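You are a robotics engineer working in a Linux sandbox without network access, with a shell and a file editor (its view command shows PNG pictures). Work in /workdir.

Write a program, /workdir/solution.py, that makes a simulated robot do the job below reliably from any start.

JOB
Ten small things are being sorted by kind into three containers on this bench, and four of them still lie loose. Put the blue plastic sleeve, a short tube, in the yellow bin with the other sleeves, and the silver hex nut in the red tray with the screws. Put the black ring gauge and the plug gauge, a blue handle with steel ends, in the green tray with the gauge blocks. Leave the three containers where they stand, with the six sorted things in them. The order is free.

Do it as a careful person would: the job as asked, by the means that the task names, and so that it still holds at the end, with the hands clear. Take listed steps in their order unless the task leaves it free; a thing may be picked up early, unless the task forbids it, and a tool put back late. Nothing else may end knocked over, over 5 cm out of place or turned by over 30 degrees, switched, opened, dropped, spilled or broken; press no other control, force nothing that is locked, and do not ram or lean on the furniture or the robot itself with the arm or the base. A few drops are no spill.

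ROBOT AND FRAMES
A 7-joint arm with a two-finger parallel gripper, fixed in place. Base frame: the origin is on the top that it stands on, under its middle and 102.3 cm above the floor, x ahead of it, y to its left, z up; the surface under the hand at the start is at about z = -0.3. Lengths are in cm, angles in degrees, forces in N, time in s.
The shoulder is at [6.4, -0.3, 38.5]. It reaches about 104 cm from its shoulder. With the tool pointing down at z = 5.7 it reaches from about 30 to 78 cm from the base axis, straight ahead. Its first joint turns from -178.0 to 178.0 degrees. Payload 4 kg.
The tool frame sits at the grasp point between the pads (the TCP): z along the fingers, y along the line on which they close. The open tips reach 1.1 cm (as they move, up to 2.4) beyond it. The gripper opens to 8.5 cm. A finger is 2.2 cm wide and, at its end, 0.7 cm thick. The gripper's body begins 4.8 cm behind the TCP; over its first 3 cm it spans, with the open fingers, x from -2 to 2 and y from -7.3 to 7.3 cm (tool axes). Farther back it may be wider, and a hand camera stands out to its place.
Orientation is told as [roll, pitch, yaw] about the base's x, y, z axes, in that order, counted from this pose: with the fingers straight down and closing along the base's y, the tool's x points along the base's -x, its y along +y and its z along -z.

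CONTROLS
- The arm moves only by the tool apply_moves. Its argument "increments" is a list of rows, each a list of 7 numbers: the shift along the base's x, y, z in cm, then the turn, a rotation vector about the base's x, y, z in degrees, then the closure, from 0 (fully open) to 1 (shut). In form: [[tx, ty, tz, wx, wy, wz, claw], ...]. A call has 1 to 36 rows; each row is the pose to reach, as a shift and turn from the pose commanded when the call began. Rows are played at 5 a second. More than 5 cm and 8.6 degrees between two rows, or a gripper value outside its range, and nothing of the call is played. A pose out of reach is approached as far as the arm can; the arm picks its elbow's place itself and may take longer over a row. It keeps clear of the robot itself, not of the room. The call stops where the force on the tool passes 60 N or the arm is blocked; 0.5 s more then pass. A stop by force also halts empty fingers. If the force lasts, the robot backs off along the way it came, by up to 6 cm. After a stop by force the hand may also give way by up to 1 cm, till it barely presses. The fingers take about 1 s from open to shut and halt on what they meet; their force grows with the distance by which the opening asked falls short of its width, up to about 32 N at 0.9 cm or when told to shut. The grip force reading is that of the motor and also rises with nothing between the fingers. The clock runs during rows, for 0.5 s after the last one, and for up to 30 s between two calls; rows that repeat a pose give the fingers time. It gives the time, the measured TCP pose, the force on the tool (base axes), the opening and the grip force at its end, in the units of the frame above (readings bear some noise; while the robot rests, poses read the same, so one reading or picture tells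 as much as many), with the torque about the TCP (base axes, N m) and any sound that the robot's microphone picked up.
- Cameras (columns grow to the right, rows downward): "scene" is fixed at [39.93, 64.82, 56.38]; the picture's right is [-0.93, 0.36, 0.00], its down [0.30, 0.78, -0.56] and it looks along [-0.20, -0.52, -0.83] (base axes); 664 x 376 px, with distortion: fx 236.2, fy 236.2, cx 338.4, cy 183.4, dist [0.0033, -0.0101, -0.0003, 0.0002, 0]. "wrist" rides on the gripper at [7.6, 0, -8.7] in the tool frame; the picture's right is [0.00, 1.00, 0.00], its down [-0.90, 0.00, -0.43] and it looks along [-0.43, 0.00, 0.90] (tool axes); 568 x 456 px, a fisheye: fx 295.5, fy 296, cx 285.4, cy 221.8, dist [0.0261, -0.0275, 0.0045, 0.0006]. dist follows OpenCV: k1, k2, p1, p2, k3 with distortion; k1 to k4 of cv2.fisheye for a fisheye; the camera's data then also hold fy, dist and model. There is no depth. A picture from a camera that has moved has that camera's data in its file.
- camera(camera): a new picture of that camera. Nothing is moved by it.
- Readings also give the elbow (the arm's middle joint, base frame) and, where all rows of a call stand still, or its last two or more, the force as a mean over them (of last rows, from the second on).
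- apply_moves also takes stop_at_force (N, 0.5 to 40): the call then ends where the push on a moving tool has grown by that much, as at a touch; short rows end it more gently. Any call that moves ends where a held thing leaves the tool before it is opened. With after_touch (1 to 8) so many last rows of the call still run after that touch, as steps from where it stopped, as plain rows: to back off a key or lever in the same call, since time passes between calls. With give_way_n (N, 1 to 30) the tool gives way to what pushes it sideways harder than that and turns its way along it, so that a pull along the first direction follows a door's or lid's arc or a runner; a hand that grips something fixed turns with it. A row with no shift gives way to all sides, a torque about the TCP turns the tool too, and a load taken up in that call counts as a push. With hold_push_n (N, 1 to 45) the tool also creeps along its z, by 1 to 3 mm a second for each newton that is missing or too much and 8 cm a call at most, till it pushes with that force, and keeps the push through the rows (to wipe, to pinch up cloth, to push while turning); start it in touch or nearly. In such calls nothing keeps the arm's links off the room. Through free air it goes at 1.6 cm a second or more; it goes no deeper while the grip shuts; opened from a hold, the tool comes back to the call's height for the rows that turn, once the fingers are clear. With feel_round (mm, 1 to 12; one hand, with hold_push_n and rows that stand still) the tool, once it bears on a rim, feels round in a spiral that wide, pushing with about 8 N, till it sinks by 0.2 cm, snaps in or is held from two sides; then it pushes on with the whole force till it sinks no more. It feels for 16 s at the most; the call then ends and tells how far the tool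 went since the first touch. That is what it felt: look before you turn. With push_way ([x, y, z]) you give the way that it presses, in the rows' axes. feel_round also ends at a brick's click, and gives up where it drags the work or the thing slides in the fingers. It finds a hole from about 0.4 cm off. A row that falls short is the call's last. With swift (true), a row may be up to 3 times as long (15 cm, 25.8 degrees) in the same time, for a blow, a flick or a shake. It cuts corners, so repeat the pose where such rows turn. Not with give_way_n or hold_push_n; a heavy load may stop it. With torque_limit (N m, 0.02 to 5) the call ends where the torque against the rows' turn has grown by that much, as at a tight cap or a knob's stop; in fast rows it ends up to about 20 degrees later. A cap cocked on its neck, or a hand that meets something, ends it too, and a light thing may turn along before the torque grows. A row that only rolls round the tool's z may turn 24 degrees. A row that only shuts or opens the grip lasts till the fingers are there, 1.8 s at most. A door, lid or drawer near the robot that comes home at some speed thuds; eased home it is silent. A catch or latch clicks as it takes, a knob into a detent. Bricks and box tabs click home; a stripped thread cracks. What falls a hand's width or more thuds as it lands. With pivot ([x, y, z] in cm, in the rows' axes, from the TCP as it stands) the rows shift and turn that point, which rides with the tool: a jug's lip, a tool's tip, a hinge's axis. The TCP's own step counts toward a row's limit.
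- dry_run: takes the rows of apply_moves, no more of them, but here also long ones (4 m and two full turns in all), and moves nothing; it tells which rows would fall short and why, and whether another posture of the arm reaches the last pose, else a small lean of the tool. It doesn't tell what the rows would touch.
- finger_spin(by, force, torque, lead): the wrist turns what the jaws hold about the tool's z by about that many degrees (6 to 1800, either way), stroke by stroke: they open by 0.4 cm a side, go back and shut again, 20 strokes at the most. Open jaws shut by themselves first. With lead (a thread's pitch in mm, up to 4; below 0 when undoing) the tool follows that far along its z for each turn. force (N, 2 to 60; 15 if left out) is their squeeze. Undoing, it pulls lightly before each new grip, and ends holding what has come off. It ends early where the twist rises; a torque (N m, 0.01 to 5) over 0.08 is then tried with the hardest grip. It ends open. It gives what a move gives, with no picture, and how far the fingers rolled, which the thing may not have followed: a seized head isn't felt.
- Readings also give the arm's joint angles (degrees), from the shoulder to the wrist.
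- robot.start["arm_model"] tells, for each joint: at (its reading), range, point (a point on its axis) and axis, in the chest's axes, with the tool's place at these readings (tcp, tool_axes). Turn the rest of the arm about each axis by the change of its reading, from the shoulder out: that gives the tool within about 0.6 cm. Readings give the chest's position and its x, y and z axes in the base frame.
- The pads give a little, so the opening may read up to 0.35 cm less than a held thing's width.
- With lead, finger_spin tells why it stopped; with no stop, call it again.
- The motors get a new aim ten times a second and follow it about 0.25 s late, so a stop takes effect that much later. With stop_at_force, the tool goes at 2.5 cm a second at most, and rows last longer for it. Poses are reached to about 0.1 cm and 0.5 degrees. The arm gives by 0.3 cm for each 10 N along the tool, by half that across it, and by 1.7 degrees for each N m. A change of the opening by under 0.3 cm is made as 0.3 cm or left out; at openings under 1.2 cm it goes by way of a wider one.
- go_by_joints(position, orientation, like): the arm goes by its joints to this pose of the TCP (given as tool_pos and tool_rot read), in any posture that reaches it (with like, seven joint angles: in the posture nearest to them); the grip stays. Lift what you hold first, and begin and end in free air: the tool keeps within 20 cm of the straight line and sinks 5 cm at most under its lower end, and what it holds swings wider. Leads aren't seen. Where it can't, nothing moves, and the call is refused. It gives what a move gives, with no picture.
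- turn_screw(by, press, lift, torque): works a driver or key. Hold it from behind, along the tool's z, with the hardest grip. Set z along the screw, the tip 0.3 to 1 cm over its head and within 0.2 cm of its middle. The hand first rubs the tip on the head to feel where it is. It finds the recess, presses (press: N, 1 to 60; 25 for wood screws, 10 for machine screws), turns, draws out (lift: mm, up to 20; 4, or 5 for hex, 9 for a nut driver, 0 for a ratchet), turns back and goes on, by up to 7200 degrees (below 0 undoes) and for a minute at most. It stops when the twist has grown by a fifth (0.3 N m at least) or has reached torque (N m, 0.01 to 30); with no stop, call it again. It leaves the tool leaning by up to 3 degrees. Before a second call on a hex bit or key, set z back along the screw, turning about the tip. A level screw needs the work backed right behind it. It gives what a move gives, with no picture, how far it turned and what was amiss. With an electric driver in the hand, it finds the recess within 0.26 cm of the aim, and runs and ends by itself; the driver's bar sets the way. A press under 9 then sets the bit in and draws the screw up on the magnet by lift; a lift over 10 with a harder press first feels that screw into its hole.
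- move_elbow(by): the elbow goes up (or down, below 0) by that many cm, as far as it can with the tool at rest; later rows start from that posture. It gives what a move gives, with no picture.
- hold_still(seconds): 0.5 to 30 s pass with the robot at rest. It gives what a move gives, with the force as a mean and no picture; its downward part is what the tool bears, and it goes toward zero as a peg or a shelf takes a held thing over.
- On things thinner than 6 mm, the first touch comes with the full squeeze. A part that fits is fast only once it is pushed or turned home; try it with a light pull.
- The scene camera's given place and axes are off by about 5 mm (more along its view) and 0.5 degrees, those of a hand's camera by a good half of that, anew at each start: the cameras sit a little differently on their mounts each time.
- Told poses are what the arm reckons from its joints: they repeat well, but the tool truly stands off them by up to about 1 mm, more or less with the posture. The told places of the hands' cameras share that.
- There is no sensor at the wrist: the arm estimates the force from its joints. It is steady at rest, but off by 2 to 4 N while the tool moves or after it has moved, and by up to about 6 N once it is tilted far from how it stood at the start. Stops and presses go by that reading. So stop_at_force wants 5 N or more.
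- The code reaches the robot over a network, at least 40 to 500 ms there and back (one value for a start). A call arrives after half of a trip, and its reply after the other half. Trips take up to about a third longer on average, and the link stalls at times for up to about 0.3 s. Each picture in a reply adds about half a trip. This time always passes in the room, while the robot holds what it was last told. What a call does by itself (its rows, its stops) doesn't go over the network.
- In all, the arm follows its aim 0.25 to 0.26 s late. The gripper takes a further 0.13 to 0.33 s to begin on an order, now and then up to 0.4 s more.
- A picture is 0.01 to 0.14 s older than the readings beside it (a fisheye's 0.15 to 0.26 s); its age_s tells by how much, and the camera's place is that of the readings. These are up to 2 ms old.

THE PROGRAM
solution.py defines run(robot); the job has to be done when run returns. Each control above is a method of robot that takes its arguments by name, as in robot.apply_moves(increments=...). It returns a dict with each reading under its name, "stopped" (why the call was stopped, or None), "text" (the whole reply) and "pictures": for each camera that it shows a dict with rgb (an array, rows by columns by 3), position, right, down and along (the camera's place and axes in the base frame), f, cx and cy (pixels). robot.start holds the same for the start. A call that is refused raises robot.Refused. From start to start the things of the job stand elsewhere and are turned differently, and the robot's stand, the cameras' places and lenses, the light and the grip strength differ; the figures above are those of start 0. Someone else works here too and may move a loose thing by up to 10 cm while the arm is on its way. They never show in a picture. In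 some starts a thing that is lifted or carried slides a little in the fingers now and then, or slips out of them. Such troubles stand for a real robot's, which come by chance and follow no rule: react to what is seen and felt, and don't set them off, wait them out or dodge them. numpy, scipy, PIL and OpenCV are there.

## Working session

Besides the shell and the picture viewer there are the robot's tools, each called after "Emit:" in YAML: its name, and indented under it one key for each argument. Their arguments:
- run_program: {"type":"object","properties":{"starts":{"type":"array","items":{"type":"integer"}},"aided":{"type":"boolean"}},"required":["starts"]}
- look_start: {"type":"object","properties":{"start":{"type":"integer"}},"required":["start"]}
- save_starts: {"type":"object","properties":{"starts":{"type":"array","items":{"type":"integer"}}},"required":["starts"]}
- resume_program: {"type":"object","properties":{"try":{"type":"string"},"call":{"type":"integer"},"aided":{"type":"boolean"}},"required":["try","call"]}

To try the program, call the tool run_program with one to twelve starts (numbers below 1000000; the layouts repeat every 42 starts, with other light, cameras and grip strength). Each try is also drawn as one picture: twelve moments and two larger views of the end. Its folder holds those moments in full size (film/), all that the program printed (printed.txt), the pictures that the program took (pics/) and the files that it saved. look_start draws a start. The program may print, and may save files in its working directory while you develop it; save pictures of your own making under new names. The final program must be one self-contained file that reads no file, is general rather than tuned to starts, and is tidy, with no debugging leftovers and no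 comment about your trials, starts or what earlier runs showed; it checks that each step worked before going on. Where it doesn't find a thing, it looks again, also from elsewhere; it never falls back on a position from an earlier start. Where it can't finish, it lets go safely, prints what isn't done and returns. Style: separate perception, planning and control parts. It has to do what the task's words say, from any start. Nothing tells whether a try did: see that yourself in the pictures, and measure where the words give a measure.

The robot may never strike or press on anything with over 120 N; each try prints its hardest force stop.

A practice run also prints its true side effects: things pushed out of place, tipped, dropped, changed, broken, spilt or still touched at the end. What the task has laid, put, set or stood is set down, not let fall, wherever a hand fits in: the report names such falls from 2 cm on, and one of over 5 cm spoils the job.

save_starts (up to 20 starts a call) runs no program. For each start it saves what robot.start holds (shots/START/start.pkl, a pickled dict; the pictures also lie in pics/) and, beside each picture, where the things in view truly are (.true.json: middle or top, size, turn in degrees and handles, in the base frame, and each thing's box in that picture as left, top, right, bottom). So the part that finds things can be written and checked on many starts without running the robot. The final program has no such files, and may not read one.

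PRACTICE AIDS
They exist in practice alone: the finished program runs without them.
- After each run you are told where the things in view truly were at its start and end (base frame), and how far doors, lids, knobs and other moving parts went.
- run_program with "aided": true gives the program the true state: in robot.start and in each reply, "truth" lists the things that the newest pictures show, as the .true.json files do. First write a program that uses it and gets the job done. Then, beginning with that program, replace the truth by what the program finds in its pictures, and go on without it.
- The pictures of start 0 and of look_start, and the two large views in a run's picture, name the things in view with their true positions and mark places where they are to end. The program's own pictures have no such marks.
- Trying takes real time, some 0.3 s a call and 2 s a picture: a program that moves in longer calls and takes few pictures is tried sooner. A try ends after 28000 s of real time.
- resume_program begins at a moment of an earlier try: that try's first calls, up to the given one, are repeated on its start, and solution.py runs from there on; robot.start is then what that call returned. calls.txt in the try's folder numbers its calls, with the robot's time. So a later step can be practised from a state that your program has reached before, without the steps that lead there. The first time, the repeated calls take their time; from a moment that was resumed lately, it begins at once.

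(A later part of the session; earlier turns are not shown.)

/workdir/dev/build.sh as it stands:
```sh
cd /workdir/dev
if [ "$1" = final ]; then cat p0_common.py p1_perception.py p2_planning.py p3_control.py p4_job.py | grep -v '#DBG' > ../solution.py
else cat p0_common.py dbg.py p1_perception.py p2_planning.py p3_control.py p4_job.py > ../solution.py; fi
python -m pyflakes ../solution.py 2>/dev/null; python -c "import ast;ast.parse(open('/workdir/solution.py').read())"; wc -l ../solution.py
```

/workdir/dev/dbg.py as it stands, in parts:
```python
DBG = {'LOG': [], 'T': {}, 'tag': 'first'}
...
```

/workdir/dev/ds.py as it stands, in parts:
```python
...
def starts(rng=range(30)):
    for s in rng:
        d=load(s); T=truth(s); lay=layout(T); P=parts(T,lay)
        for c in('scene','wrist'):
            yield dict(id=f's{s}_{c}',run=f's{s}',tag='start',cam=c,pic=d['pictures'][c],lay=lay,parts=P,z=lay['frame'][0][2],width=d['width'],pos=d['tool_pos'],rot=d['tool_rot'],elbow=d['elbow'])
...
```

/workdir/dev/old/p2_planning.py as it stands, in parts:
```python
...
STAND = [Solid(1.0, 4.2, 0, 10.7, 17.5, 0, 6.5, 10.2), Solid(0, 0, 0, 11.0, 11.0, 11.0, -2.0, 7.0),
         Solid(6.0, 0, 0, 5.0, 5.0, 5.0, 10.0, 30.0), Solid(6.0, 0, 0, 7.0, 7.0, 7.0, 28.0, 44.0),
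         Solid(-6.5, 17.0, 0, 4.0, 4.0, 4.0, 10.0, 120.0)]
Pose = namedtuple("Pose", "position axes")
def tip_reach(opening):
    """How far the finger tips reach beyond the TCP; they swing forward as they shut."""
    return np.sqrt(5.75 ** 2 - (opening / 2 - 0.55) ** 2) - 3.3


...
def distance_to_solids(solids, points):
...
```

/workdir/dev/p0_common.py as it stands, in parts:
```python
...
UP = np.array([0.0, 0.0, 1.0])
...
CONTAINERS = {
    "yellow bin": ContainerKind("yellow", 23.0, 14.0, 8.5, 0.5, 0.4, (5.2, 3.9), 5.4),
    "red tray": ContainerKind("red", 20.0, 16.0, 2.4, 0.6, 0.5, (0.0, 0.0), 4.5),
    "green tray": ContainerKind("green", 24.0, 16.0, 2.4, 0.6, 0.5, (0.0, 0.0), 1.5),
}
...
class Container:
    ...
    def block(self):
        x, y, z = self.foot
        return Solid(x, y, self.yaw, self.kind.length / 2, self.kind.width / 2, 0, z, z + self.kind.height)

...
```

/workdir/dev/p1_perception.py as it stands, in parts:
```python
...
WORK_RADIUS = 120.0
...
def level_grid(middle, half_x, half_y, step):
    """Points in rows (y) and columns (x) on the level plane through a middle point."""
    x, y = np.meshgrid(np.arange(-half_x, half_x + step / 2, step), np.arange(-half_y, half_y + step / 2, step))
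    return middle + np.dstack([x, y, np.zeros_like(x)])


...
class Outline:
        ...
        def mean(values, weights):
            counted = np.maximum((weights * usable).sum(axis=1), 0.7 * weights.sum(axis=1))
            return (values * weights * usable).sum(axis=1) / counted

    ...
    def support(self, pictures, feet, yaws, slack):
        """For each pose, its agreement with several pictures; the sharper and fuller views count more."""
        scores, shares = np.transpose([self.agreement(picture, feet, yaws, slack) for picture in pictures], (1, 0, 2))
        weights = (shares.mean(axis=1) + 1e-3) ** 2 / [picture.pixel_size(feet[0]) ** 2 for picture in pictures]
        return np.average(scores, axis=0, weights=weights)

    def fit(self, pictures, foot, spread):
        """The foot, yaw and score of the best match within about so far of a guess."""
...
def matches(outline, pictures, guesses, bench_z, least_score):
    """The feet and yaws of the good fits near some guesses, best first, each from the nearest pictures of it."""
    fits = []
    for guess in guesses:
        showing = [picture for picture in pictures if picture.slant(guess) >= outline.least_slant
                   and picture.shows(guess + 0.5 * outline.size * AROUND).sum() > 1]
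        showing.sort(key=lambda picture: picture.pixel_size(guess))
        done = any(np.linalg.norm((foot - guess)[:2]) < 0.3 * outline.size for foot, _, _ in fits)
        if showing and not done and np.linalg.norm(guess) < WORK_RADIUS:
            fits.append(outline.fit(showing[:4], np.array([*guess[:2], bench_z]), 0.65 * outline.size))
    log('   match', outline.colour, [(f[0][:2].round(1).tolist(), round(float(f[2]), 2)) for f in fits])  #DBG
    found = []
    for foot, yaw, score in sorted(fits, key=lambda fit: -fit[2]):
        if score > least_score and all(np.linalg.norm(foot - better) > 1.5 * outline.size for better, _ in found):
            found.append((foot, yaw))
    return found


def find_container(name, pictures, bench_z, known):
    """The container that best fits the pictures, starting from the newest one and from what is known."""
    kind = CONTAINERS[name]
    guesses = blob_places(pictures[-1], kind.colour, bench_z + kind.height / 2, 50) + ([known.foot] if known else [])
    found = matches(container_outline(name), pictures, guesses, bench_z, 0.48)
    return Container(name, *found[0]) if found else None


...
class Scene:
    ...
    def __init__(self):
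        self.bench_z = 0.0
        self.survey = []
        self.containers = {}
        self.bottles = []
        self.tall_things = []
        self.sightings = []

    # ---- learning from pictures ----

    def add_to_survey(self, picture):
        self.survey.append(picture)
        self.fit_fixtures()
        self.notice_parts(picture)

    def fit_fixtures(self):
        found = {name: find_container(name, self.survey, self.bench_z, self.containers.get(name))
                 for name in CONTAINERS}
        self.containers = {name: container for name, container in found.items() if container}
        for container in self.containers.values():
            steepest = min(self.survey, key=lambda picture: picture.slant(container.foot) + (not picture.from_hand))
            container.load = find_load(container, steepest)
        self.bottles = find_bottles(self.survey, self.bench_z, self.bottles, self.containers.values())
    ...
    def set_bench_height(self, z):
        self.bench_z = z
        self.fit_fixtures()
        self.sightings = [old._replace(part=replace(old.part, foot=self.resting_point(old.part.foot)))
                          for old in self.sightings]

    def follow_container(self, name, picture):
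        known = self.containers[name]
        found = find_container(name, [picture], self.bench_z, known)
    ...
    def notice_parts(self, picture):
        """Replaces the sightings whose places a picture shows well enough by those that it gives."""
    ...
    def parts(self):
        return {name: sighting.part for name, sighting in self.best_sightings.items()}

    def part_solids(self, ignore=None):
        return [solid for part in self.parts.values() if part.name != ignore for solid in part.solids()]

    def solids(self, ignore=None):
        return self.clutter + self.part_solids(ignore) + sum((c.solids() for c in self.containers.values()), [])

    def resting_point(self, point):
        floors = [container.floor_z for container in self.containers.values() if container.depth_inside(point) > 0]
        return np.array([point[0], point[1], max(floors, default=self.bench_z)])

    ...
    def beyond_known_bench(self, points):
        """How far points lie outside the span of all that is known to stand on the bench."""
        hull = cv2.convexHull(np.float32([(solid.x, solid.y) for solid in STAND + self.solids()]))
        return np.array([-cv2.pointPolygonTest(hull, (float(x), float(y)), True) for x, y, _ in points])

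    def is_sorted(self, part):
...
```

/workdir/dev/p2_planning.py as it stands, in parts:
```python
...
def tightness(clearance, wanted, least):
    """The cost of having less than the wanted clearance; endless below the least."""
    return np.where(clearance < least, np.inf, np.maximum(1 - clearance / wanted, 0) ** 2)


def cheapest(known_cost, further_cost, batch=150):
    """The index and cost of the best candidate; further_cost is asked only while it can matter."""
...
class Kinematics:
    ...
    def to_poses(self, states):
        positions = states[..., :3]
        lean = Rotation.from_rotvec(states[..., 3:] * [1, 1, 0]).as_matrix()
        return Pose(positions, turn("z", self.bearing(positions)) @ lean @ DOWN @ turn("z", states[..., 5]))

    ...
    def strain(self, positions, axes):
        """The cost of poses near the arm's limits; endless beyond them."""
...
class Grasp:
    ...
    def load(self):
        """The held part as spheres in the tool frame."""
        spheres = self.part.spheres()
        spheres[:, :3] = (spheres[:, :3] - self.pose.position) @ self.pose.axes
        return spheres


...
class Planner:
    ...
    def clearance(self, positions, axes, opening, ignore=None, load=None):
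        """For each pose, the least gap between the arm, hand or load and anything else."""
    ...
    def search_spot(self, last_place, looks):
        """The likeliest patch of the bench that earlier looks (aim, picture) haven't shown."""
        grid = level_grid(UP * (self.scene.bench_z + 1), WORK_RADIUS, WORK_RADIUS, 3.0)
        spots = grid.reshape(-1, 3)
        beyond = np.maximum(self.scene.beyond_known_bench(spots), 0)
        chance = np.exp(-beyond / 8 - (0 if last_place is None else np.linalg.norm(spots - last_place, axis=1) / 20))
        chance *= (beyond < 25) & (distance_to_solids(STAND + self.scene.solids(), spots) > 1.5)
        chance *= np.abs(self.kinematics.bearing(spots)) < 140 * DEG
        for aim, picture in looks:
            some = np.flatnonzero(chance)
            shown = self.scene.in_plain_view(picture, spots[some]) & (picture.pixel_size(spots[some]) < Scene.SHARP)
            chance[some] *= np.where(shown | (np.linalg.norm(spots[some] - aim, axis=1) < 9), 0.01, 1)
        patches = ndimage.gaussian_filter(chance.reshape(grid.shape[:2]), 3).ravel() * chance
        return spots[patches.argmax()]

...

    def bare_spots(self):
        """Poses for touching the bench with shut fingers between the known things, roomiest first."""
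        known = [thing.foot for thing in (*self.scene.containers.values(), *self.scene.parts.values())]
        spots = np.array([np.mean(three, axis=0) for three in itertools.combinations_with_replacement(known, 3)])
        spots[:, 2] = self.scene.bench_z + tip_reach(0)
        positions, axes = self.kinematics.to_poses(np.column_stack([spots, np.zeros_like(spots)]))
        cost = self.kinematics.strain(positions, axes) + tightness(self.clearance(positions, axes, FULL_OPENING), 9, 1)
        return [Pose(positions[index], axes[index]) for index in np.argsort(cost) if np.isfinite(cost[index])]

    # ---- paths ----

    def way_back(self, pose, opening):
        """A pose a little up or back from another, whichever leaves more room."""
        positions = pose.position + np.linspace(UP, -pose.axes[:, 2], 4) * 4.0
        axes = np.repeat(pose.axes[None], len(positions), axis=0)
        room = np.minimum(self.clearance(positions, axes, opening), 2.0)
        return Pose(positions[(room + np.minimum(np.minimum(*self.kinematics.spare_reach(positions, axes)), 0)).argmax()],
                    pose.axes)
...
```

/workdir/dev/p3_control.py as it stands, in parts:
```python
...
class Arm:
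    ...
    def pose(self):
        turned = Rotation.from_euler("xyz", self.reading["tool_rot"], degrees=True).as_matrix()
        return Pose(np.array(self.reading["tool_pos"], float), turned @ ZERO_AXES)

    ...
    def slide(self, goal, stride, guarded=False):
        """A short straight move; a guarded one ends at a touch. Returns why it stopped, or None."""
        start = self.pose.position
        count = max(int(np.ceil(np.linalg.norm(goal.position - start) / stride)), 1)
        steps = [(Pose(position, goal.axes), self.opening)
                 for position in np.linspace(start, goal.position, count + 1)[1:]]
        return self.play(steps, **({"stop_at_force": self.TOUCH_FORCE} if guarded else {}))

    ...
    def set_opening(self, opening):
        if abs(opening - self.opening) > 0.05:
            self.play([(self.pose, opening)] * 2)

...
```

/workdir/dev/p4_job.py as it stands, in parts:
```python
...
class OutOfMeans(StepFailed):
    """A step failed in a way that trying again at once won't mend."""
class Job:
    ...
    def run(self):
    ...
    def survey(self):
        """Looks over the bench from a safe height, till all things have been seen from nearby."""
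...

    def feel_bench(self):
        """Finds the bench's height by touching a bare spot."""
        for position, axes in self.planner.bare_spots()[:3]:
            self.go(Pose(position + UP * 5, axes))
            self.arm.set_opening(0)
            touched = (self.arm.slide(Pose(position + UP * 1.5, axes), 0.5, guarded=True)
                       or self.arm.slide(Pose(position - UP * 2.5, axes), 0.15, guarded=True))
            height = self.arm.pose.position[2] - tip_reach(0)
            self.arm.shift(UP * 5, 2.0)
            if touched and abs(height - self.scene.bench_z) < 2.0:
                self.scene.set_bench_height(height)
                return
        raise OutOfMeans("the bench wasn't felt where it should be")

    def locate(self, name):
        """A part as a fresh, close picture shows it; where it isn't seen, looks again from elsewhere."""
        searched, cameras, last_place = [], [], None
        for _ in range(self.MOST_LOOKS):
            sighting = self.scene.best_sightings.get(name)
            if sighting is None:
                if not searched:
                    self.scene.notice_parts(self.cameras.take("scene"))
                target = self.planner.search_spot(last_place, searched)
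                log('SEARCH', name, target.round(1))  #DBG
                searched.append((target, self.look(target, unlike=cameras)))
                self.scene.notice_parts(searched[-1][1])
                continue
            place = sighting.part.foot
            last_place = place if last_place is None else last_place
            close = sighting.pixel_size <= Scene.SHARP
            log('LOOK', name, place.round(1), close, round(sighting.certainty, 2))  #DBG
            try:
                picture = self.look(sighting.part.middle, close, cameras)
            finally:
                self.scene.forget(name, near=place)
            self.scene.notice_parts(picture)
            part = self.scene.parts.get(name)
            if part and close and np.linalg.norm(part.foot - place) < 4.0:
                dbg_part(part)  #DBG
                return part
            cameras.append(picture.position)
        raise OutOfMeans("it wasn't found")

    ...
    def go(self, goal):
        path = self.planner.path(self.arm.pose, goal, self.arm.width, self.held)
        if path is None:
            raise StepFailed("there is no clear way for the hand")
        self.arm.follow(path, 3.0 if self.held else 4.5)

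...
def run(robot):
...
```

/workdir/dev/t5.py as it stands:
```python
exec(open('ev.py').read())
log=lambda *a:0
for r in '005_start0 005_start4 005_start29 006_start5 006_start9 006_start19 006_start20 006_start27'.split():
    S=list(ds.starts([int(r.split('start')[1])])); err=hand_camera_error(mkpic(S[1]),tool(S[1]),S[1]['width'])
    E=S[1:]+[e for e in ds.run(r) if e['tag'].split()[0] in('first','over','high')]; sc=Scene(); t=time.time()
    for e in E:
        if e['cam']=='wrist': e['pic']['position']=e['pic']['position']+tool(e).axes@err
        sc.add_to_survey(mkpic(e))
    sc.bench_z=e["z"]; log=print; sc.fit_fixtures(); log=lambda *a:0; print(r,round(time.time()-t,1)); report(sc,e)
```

```bash
cd /workdir/dev; python - <<'E'
s=open('p1_perception.py').read()
s=s.replace('''            fits.append(outline.fit(showing[:4], np.array([*guess[:2], bench_z]), 0.65 * outline.size))
''','''            foot, yaw, _ = outline.fit(showing[:4], np.array([*guess[:2], bench_z]), 0.65 * outline.size)
            # Judged loosely, as the cameras' places and the bench's height may be a little off.
            fits.append((foot, yaw, outline.support(showing[:4], foot[None], [yaw], 1.2)[0]))
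''')
s=s.replace("guesses, bench_z, 0.48)","guesses, bench_z, 0.45)")
s=s.replace("        self.bench_z = 0.0\n","        self.bench_z = -0.3  # a rough guess, till the bench has been felt\n")
s=s.replace('''        self.survey.append(picture)
        self.fit_fixtures()
        self.notice_parts(picture)

    def fit_fixtures(self):
        found = {name: find_container(name, self.survey, self.bench_z, self.containers.get(name))
                 for name in CONTAINERS}
        self.containers = {name: container for name, container in found.items() if container}
        for container''','''        self.survey.append(picture)
        self.containers = self.find_containers()
        self.find_obstacles()
        self.notice_parts(picture)

    def find_containers(self):
        found = [find_container(name, self.survey, self.bench_z, self.containers.get(name)) for name in CONTAINERS]
        return {container.name: container for container in found if container}

    def find_obstacles(self):
        for container''')
s=s.replace('''        self.bench_z = z
        self.fit_fixtures()
''','''        self.bench_z = z
        for container in self.containers.values():
            container.foot[2] = z
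        self.containers.update(self.find_containers())
        self.find_obstacles()
''')
open('p1_perception.py','w').write(s)

s=open('p2_planning.py').read()
old=s[s.index("    def bare_spots(self):"):s.index("    # ---- paths ----")]
new='''    def bare_spot(self, earlier):
        """A pose for touching the bench with shut fingers, well away from all things and earlier spots."""
        spots = level_grid(UP * self.scene.bench_z, WORK_RADIUS, WORK_RADIUS, 2.0).reshape(-1, 3)
        spots = spots[self.scene.beyond_known_bench(spots) < -3]
        room = distance_to_solids(STAND + self.scene.blocks(), spots)
        for spot in earlier:
            room = np.minimum(room, np.linalg.norm((spots - spot)[:, :2], axis=1) / 2)
        positions, axes = self.kinematics.to_poses(np.column_stack([spots + UP * tip_reach(0), np.zeros_like(spots)]))
        best, _ = cheapest(self.kinematics.strain(positions, axes) + 3 * tightness(room, 7.0, 2.5),
                           lambda some: tightness(self.clearance(positions[some], axes[some], 0), 5.0, 1.0))
        return None if best is None else Pose(positions[best], axes[best])

'''
s=s.replace(old,new)
open('p2_planning.py','w').write(s)

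s=open('p1_perception.py').read()
s=s.replace('''    def resting_point(self, point):''','''    def blocks(self):
        """All things on the bench, with the containers as closed blocks."""
        return self.clutter + self.part_solids() + [container.block() for container in self.containers.values()]

    def resting_point(self, point):''')
s=s.replace('''        hull = cv2.convexHull(np.float32([(solid.x, solid.y) for solid in STAND + self.solids()]))
''','''        known = [solid for solid in STAND + self.solids() if solid not in self.clutter]
        hull = cv2.convexHull(np.float32([(solid.x, solid.y) for solid in known]))
''')
open('p1_perception.py','w').write(s)

s=open('p4_job.py').read()
old=s[s.index("    def feel_bench(self):"):s.index("    def locate(self, name):")]
new='''    def feel_bench(self):
        """Finds the bench's height by touching bare spots till two of them agree."""
        self.arm.set_opening(0)
        spots, heights = [], []
        for _ in range(self.ATTEMPTS):
            spot = self.planner.bare_spot(spots)
            if spot is None:
                break
            position, axes = spot
            spots.append(position)
            self.go(Pose(position + UP * 6, axes))
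            touched = (self.arm.slide(Pose(position + UP * 1.5, axes), 0.5, guarded=True)
                       or self.arm.slide(Pose(position - UP * 2.5, axes), 0.15, guarded=True))
            height = self.arm.pose.position[2] - tip_reach(0)
            log('TOUCH', position.round(1), round(height, 2), bool(touched))  #DBG
            self.arm.slide(Pose(position + UP * 6, axes), 2.0)
            if touched and any(abs(height - earlier) < 0.3 for earlier in heights):
                self.scene.set_bench_height(np.mean([one for one in (*heights, height) if abs(one - height) < 0.3]))
                return
            heights.append(height)
        raise OutOfMeans("the bench wasn't felt where it should be")

'''
s=s.replace(old,new)
open('p4_job.py','w').write(s)
E
sed -i 's/sc.fit_fixtures()/sc.set_bench_height(e["z"])/' t5.py; sh build.sh
```

```text
1763 ../solution.py
```

```bash
cd /workdir/dev; python - <<'E'
import pickle,ds,numpy as np
O=pickle.load(open('R.pkl','rb')); lay={}
seen={}
for o in O:
    if o[1]==0 and o[2]>4.5 and o[4][3]>(.28 if o[0]=='bottle' else .4):
        r=o[5].split('/')[0]
        if r not in lay: lay[r]=(next(ds.run(r)) if r[0]=='0' else next(ds.starts([int(r[1:].split('_')[0])])))['lay']['frame']
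        org,a=lay[r]; l=((o[6]-org)@ds.rz(a))[:2]
        k=(o[0],)+tuple((l/8).round().astype(int)*8); seen.setdefault(k,[]).append(round(float(o[4][3]),2))
for k,v in sorted(seen.items()): print(k[0],int(k[1]),int(k[2]),len(v),max(v))
E
```

```text
bottle -80 48 1 0.91
bottle -80 56 1 0.66
bottle -72 48 1 0.76
bottle -64 48 1 0.64
bottle -8 -88 1 0.33
bottle 0 -40 1 0.31
bottle 16 -32 3 0.5
bottle 24 -32 1 0.37
bottle 24 -24 1 0.33
bottle 56 -24 2 0.54
bottle 80 -16 1 0.34
bottle 88 -24 5 0.4
bottle 88 -16 2 0.38
bottle 88 -8 5 0.4
bottle 96 -16 1 0.29
bottle 96 -8 6 0.45
red tray 120 -8 1 0.41
red tray 120 0 2 0.54
red tray 120 8 1 0.46
red tray 128 8 3 0.48
yellow bin -88 56 1 0.49
yellow bin -80 56 1 0.45
yellow bin 16 -40 1 0.46
yellow bin 24 0 1 0.57
yellow bin 40 -48 1 0.41
yellow bin 56 -48 1 0.41
yellow bin 64 -24 1 0.5
```

```bash
cd /workdir/dev; python - <<'E'
s=open('p1_perception.py').read()
s=s.replace('''        """How far points lie outside the span of all that is known to stand on the bench."""
        known = [solid for solid in STAND + self.solids() if solid not in self.clutter]
        hull = cv2.convexHull(np.float32([(solid.x, solid.y) for solid in known]))
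''','''        """How far points lie outside the span of the robot's stand, the containers and the parts."""
        known = [solid for solid in STAND + self.solids() + self.first_places if solid not in self.clutter]
        hull = cv2.convexHull(np.float32([(solid.x, solid.y) for solid in known]))
''')
s=s.replace('''        self.sightings = []

    # ---- learning''','''        self.sightings = []
        self.first_places = []  # solids where the parts lay before any was moved

    # ---- learning''')
s=s.replace('''                          for old in self.sightings]

    def follow''','''                          for old in self.sightings]
        self.first_places = self.part_solids()

    def follow''')
open('p1_perception.py','w').write(s)
s=open('p2_planning.py').read()
s=s.replace("(beyond < 25)","(beyond < 35)")
open('p2_planning.py','w').write(s)
E
sh build.sh
```

```text
1765 ../solution.py
```

Emit:
run_program:
  starts: [42,43,44,45,50,51,52,53]
  aided: true

```text
start 42: the program ran to its end; ended at 228 s after 110 calls; force stops 0; side effects: none; picture: runs/009_start42/film.png
truly, at the start (base frame, cm): protective sleeve middle [15.7, 60.7, 2.0], turned -92.0 degrees; yellow parts bin top [38.4, 27.5, -0.3], turned 98.0 degrees; hex nut middle [28.9, 63.8, 0.1], turned -61.0 degrees; reject tray top [8.4, 28.7, -0.2], turned 88.0 degrees; ring gauge middle [48.3, 8.8, 0.3], turned -84.0 degrees; pass tray top [30.3, -0.2, -0.2], turned 88.0 degrees; plug gauge middle [48.1, -13.4, 0.3], turned -63.0 degrees; protective sleeve middle [45.4, 28.4, 2.4], turned 88.0 degrees; parts bin middle [38.4, 27.5, 3.6], turned 98.0 degrees; protective sleeve middle [31.5, 26.5, 2.4], turned 88.0 degrees; spray bottle trigger middle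 [49.5, 53.3, 21.9], turned to -0.0 degrees (shut 0.0, open 20.0); pass tray middle [30.3, -0.2, 0.5], turned 88.0 degrees; gauge block middle [32.9, -8.3, 0.3], turned 88.0 degrees; spray bottle middle [49.7, 57.0, 12.8], turned 88.0 degrees
truly, at the end (base frame, cm): protective sleeve middle [38.3, 27.4, 2.4], turned -122.0 degrees; yellow parts bin top [38.4, 27.5, -0.3], turned 98.0 degrees; hex nut middle [13.5, 32.7, 0.6], turned -61.0 degrees; reject tray top [8.4, 28.7, -0.2], turned 88.0 degrees; ring gauge middle [32.3, -1.1, 0.8], turned -134.0 degrees; pass tray top [30.3, -0.2, -0.2], turned 88.0 degrees; plug gauge middle [30.9, 4.9, 0.8], turned 36.0 degrees; cap screw middle [12.6, 23.4, 0.8], turned 88.0 degrees; cap screw middle [4.7, 23.4, 2.0], turned 88.0 degrees; reject tray middle [8.4, 28.7, 0.5], turned 88.0 degrees; protective sleeve middle [31.5, 26.5, 2.4], turned 88.0 degrees; parts bin middle [38.4, 27.5, 3.6], turned 98.0 degrees
truly, parts that move: spray bottle trigger turns from 0 (shut) to 20 (open) degrees: -0 at the start, -0 to -0 on the way, -0 at the end

start 43: the program ran to its end; ended at 329 s after 152 calls; force stops 0; side effects: bin was pushed out of place; picture: runs/009_start43/film.png
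truly, at the start (base frame, cm): protective sleeve middle [43.2, -14.1, 1.7], turned -135.0 degrees; yellow parts bin top [27.2, -33.1, -0.5], turned 5.0 degrees; hex nut middle [66.9, -13.5, -0.2], turned -126.0 degrees; reject tray top [30.0, -3.2, -0.4], turned -5.0 degrees; ring gauge middle [9.4, -51.7, 0.1], turned -36.0 degrees; pass tray top [0.0, -23.5, -0.4], turned -5.0 degrees; plug gauge middle [-1.0, -40.2, 0.0], turned 80.0 degrees; spray bottle trigger middle [52.4, -45.6, 21.6], turned to -0.0 degrees (shut 0.0, open 20.0); protective sleeve middle [27.7, -40.1, 2.1], turned -5.0 degrees; parts bin middle [27.2, -33.1, 3.3], turned 5.0 degrees; protective sleeve middle [26.6, -26.1, 2.1], turned -5.0 degrees; spray bottle middle [56.0, -45.9, 12.6], turned -5.0 degrees; cap screw middle [24.5, -7.1, 0.6], turned -5.0 degrees; pass tray middle [0.0, -23.5, 0.3], turned -5.0 degrees
truly, at the end (base frame, cm): protective sleeve middle [38.5, -24.3, 2.1], turned -36.0 degrees; yellow parts bin top [42.2, -23.4, -0.5], turned 24.0 degrees; hex nut middle [33.5, -3.4, 0.3], turned -108.0 degrees; reject tray top [30.0, -3.2, -0.4], turned -5.0 degrees; ring gauge middle [-0.9, -25.6, 0.6], turned -76.0 degrees; pass tray top [0.0, -23.5, -0.4], turned -5.0 degrees; plug gauge middle [4.7, -23.5, 0.5], turned 120.0 degrees; pass tray middle [0.0, -23.5, 0.3], turned -5.0 degrees; gauge block middle [-7.7, -19.7, 0.0], turned -5.0 degrees; gauge block middle [-8.3, -25.7, 0.0], turned -5.0 degrees; cap screw middle [24.5, -7.1, 0.6], turned -5.0 degrees
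truly, parts that move: spray bottle trigger turns from 0 (shut) to 20 (open) degrees: -0 at the start, -0 to -0 on the way, -0 at the end
The sleeve: it met something above the container's floor.
The sleeve: it no longer lies where it was seen.
The hex nut: the move was stopped: stopped in row 5: the held thing left the tool; the commanded pose is now the measured one.
The hex nut: the move was stopped: stopped in row 14: the held thing left the tool; the commanded pose is now the measured one.

start 44: the program ran to its end; ended at 198 s after 99 calls; force stops 0; side effects: none; picture: runs/009_start44/film.png
truly, at the start (base frame, cm): protective sleeve middle [38.1, -14.5, 2.2], turned -97.0 degrees; yellow parts bin top [51.0, -22.6, 0.0], turned 145.0 degrees; hex nut middle [15.0, -22.0, 0.3], turned 29.0 degrees; reject tray top [29.6, -43.7, 0.1], turned 135.0 degrees; ring gauge middle [68.4, -25.4, 0.6], turned -50.0 degrees; pass tray top [65.7, -47.4, 0.1], turned 135.0 degrees; plug gauge middle [82.7, -42.9, 0.5], turned -173.0 degrees; protective sleeve middle [46.9, -28.3, 2.6], turned 135.0 degrees; parts bin middle [51.0, -22.6, 3.8], turned 145.0 degrees; spray bottle trigger middle [39.5, 3.2, 22.1], turned to -0.0 degrees (shut 0.0, open 20.0); protective sleeve middle [55.0, -16.9, 2.6], turned 135.0 degrees; cap screw middle [36.3, -44.2, 1.1], turned 135.0 degrees; reject tray middle [29.6, -43.7, 0.8], turned 135.0 degrees; spray bottle middle [36.9, 5.8, 13.1], turned 135.0 degrees; cap screw middle [31.0, -50.1, 2.3], turned 135.0 degrees; pass tray middle [65.7, -47.4, 0.8], turned 135.0 degrees
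truly, at the end (base frame, cm): protective sleeve middle [51.1, -22.9, 2.6], turned -68.0 degrees; yellow parts bin top [51.0, -22.6, 0.0], turned 145.0 degrees; hex nut middle [28.0, -42.3, 0.8], turned 69.0 degrees; reject tray top [29.6, -43.7, 0.1], turned 135.0 degrees; ring gauge middle [65.0, -49.8, 1.1], turned -120.0 degrees; pass tray top [65.7, -47.4, 0.1], turned 135.0 degrees; plug gauge middle [61.6, -44.3, 1.0], turned -170.0 degrees; reject tray middle [29.6, -43.7, 0.8], turned 135.0 degrees; cap screw middle [31.0, -50.1, 2.3], turned 135.0 degrees; cap screw middle [36.3, -44.2, 1.1], turned 135.0 degrees; protective sleeve middle [46.9, -28.3, 2.6], turned 135.0 degrees; parts bin middle [51.0, -22.6, 3.8], turned 145.0 degrees; spray bottle trigger middle [39.5, 3.2, 22.1], turned to -0.0 degrees (shut 0.0, open 20.0)
truly, parts that move: spray bottle trigger turns from 0 (shut) to 20 (open) degrees: -0 at the start, -0 to -0 on the way, -0 at the end

start 45: the program ran to its end; ended at 208 s after 100 calls; force stops 0; side effects: none; picture: runs/009_start45/film.png
truly, at the start (base frame, cm): protective sleeve middle [42.0, 40.1, 2.6], turned 153.0 degrees; yellow parts bin top [53.1, 10.9, 0.4], turned 60.0 degrees; hex nut middle [34.8, 49.5, 0.7], turned -38.0 degrees; reject tray top [30.0, 30.0, 0.5], turned 50.0 degrees; ring gauge middle [52.0, -11.3, 1.0], turned 137.0 degrees; pass tray top [29.8, -6.2, 0.5], turned 50.0 degrees; plug gauge middle [41.8, -26.0, 0.9], turned 53.0 degrees; cap screw middle [23.8, 28.0, 2.7], turned 50.0 degrees; reject tray middle [30.0, 30.0, 1.2], turned 50.0 degrees; cap screw middle [30.1, 23.3, 1.4], turned 50.0 degrees
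truly, at the end (base frame, cm): protective sleeve middle [53.2, 10.9, 3.0], turned 112.0 degrees; yellow parts bin top [53.1, 10.9, 0.4], turned 60.0 degrees; hex nut middle [30.7, 30.8, 1.2], turned -68.0 degrees; reject tray top [30.0, 30.0, 0.5], turned 50.0 degrees; ring gauge middle [27.7, -6.0, 1.5], turned 147.0 degrees; pass tray top [29.8, -6.2, 0.5], turned 50.0 degrees; plug gauge middle [33.2, -2.1, 1.4], turned 104.0 degrees; cap screw middle [23.8, 28.0, 2.7], turned 50.0 degrees; cap screw middle [30.1, 23.3, 1.4], turned 50.0 degrees; reject tray middle [30.0, 30.0, 1.2], turned 50.0 degrees; protective sleeve middle [47.0, 14.4, 3.0], turned 50.0 degrees; parts bin middle [53.1, 10.9, 4.2], turned 60.0 degrees
truly, parts that move: spray bottle trigger turns from 0 (shut) to 20 (open) degrees: -0 at the start, -0 to -0 on the way, -0 at the end

start 50: the program ran to its end; ended at 311 s after 161 calls; force stops 0; side effects: none; picture: runs/009_start50/film.png
truly, at the start (base frame, cm): protective sleeve middle [26.6, -7.3, 2.1], turned -73.0 degrees; yellow parts bin top [51.8, -26.8, -0.1], turned 141.0 degrees; hex nut middle [17.0, -6.4, 0.2], turned -131.0 degrees; reject tray top [29.2, -46.6, 0.0], turned 131.0 degrees; ring gauge middle [72.3, -36.7, 0.5], turned 144.0 degrees; pass tray top [65.0, -52.5, 0.0], turned 131.0 degrees; plug gauge middle [84.5, -44.0, 0.4], turned -140.0 degrees; cap screw middle [30.2, -53.0, 2.2], turned 131.0 degrees; reject tray middle [29.2, -46.6, 0.7], turned 131.0 degrees; cap screw middle [35.9, -47.5, 1.0], turned 131.0 degrees; protective sleeve middle [47.4, -32.3, 2.5], turned 131.0 degrees; parts bin middle [51.8, -26.8, 3.7], turned 141.0 degrees
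truly, at the end (base frame, cm): protective sleeve middle [51.9, -26.6, 2.5], turned -35.0 degrees; yellow parts bin top [51.8, -26.8, -0.1], turned 141.0 degrees; hex nut middle [28.7, -45.6, 0.7], turned -105.0 degrees; reject tray top [29.3, -46.6, 0.0], turned 131.0 degrees; ring gauge middle [67.2, -51.8, 1.0], turned 178.0 degrees; pass tray top [64.8, -52.7, 0.0], turned 132.0 degrees; plug gauge middle [62.0, -48.0, 0.9], turned 79.0 degrees; reject tray middle [29.3, -46.6, 0.7], turned 131.0 degrees; cap screw middle [30.2, -53.0, 2.2], turned 131.0 degrees; cap screw middle [35.9, -47.5, 1.0], turned 131.0 degrees; protective sleeve middle [47.4, -32.3, 2.5], turned 131.0 degrees; parts bin middle [51.8, -26.8, 3.7], turned 141.0 degrees; spray bottle trigger middle [42.0, -0.4, 22.0], turned to -0.0 degrees (shut 0.0, open 20.0)
truly, parts that move: spray bottle trigger turns from 0 (shut) to 20 (open) degrees: -0 at the start, -0 to -0 on the way, -0 at the end
The sleeve: it no longer lies where it was seen.
The hex nut: it didn't come up with the hand.
The hex nut: the move was stopped: stopped in row 16: the held thing left the tool; the commanded pose is now the measured one.
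The plug gauge: the move was stopped: stopped in row 13: the held thing left the tool; the commanded pose is now the measured one.

start 51: the program ran to its end; ended at 217 s after 113 calls; force stops 0; side effects: none; picture: runs/009_start51/film.png
truly, at the start (base frame, cm): protective sleeve middle [31.7, -1.6, 1.8], turned -113.0 degrees; yellow parts bin top [45.8, 26.9, -0.4], turned -169.0 degrees; hex nut middle [10.5, 24.1, -0.1], turned -166.0 degrees; reject tray top [46.5, -3.1, -0.3], turned -179.0 degrees; ring gauge middle [59.8, 39.6, 0.2], turned 149.0 degrees; pass tray top [74.0, 20.5, -0.3], turned -179.0 degrees; plug gauge middle [73.8, 39.7, 0.1], turned -146.0 degrees; spray bottle trigger middle [19.2, 36.3, 21.7], turned to -0.0 degrees (shut 0.0, open 20.0); spray bottle middle [15.5, 36.2, 12.6], turned -179.0 degrees; protective sleeve middle [44.4, 33.7, 2.2], turned -179.0 degrees; parts bin middle [45.8, 26.9, 3.4], turned -169.0 degrees; protective sleeve middle [47.2, 20.0, 2.2], turned -179.0 degrees
truly, at the end (base frame, cm): protective sleeve middle [45.9, 27.1, 2.2], turned -53.0 degrees; yellow parts bin top [45.8, 26.9, -0.4], turned -169.0 degrees; hex nut middle [45.7, -2.1, 0.4], turned 65.0 degrees; reject tray top [46.5, -3.1, -0.3], turned -179.0 degrees; ring gauge middle [75.2, 19.0, 0.7], turned 60.0 degrees; pass tray top [74.0, 20.5, -0.3], turned -179.0 degrees; plug gauge middle [68.9, 20.0, 0.6], turned -126.0 degrees; cap screw middle [52.1, -6.5, 1.9], turned -179.0 degrees; cap screw middle [51.5, 1.4, 0.6], turned -179.0 degrees; reject tray middle [46.5, -3.1, 0.4], turned -179.0 degrees; protective sleeve middle [47.2, 20.0, 2.2], turned -179.0 degrees; parts bin middle [45.8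, 26.9, 3.4], turned -169.0 degrees
truly, parts that move: spray bottle trigger turns from 0 (shut) to 20 (open) degrees: -0 at the start, -0 to -0 on the way, -0 at the end

start 52: the program ran to its end; ended at 213 s after 107 calls; force stops 0; side effects: none; picture: runs/009_start52/film.png
truly, at the start (base frame, cm): protective sleeve middle [2.1, 26.0, 2.5], turned -33.0 degrees; yellow parts bin top [42.8, 38.2, 0.3], turned -163.0 degrees; hex nut middle [25.9, 35.2, 0.6], turned 144.0 degrees; reject tray top [46.3, 8.4, 0.4], turned -173.0 degrees; ring gauge middle [55.4, 52.6, 0.9], turned -148.0 degrees; pass tray top [71.5, 34.4, 0.4], turned -173.0 degrees; plug gauge middle [69.7, 56.0, 0.8], turned 71.0 degrees; spray bottle trigger middle [15.6, 45.1, 22.4], turned to -0.0 degrees (shut 0.0, open 20.0); spray bottle middle [11.9, 44.7, 13.4], turned -173.0 degrees; protective sleeve middle [40.8, 44.9, 2.9], turned -173.0 degrees; parts bin middle [42.8, 38.2, 4.1], turned -163.0 degrees; protective sleeve middle [44.8, 31.5, 2.9], turned -173.0 degrees
truly, at the end (base frame, cm): protective sleeve middle [40.5, 38.7, 2.9], turned -41.0 degrees; yellow parts bin top [42.8, 38.2, 0.3], turned -163.0 degrees; hex nut middle [45.1, 8.3, 1.1], turned 75.0 degrees; reject tray top [46.3, 8.4, 0.4], turned -173.0 degrees; ring gauge middle [72.5, 32.9, 1.4], turned 122.0 degrees; pass tray top [71.5, 34.4, 0.4], turned -173.0 degrees; plug gauge middle [66.6, 34.5, 1.3], turned 62.0 degrees; reject tray middle [46.3, 8.4, 1.1], turned -173.0 degrees; cap screw middle [52.1, 5.5, 2.6], turned -173.0 degrees; cap screw middle [50.8, 13.3, 1.4], turned -173.0 degrees; protective sleeve middle [44.8, 31.5, 2.9], turned -173.0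 degrees; parts bin middle [42.8, 38.2, 4.1], turned -163.0 degrees
truly, parts that move: spray bottle trigger turns from 0 (shut) to 20 (open) degrees: -0 at the start, -0 to -0 on the way, -0 at the end

start 53: the program ran to its end; ended at 231 s after 101 calls; force stops 0; side effects: none; picture: runs/009_start53/film.png
truly, at the start (base frame, cm): protective sleeve middle [67.1, -23.1, 1.9], turned 54.0 degrees; yellow parts bin top [36.9, -31.9, -0.4], turned 12.0 degrees; hex nut middle [58.3, 5.7, 0.0], turned -139.0 degrees; reject tray top [35.7, -1.9, -0.3], turned 2.0 degrees; ring gauge middle [21.7, -44.9, 0.2], turned 134.0 degrees; pass tray top [8.7, -26.0, -0.3], turned 2.0 degrees; plug gauge middle [1.0, -44.0, 0.2], turned 119.0 degrees; pass tray middle [8.7, -26.0, 0.4], turned 2.0 degrees; protective sleeve middle [38.4, -38.7, 2.3], turned 2.0 degrees; gauge block middle [0.8, -29.3, 0.2], turned 2.0 degrees; parts bin middle [36.9, -31.9, 3.5], turned 12.0 degrees; protective sleeve middle [35.4, -25.0, 2.3], turned 2.0 degrees; gauge block middle [0.5, -23.3, 0.2], turned 2.0 degrees
truly, at the end (base frame, cm): protective sleeve middle [36.9, -31.8, 2.3], turned -46.0 degrees; yellow parts bin top [36.9, -31.9, -0.4], turned 12.0 degrees; hex nut middle [36.6, -1.9, 0.5], turned -119.0 degrees; reject tray top [35.7, -1.9, -0.3], turned 2.0 degrees; ring gauge middle [7.8, -28.1, 0.7], turned 84.0 degrees; pass tray top [8.7, -26.0, -0.3], turned 2.0 degrees; plug gauge middle [13.2, -25.4, 0.7], turned 129.0 degrees; cap screw middle [30.0, 1.4, 1.9], turned 2.0 degrees; cap screw middle [30.8, -6.5, 0.7], turned 2.0 degrees; reject tray middle [35.7, -1.9, 0.4], turned 2.0 degrees; protective sleeve middle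 [35.4, -25.0, 2.3], turned 2.0 degrees; parts bin middle [36.9, -31.9, 3.5], turned 12.0 degrees
truly, parts that move: spray bottle trigger turns from 0 (shut) to 20 (open) degrees: -0 at the start, -0 to -0 on the way, -0 at the end
```

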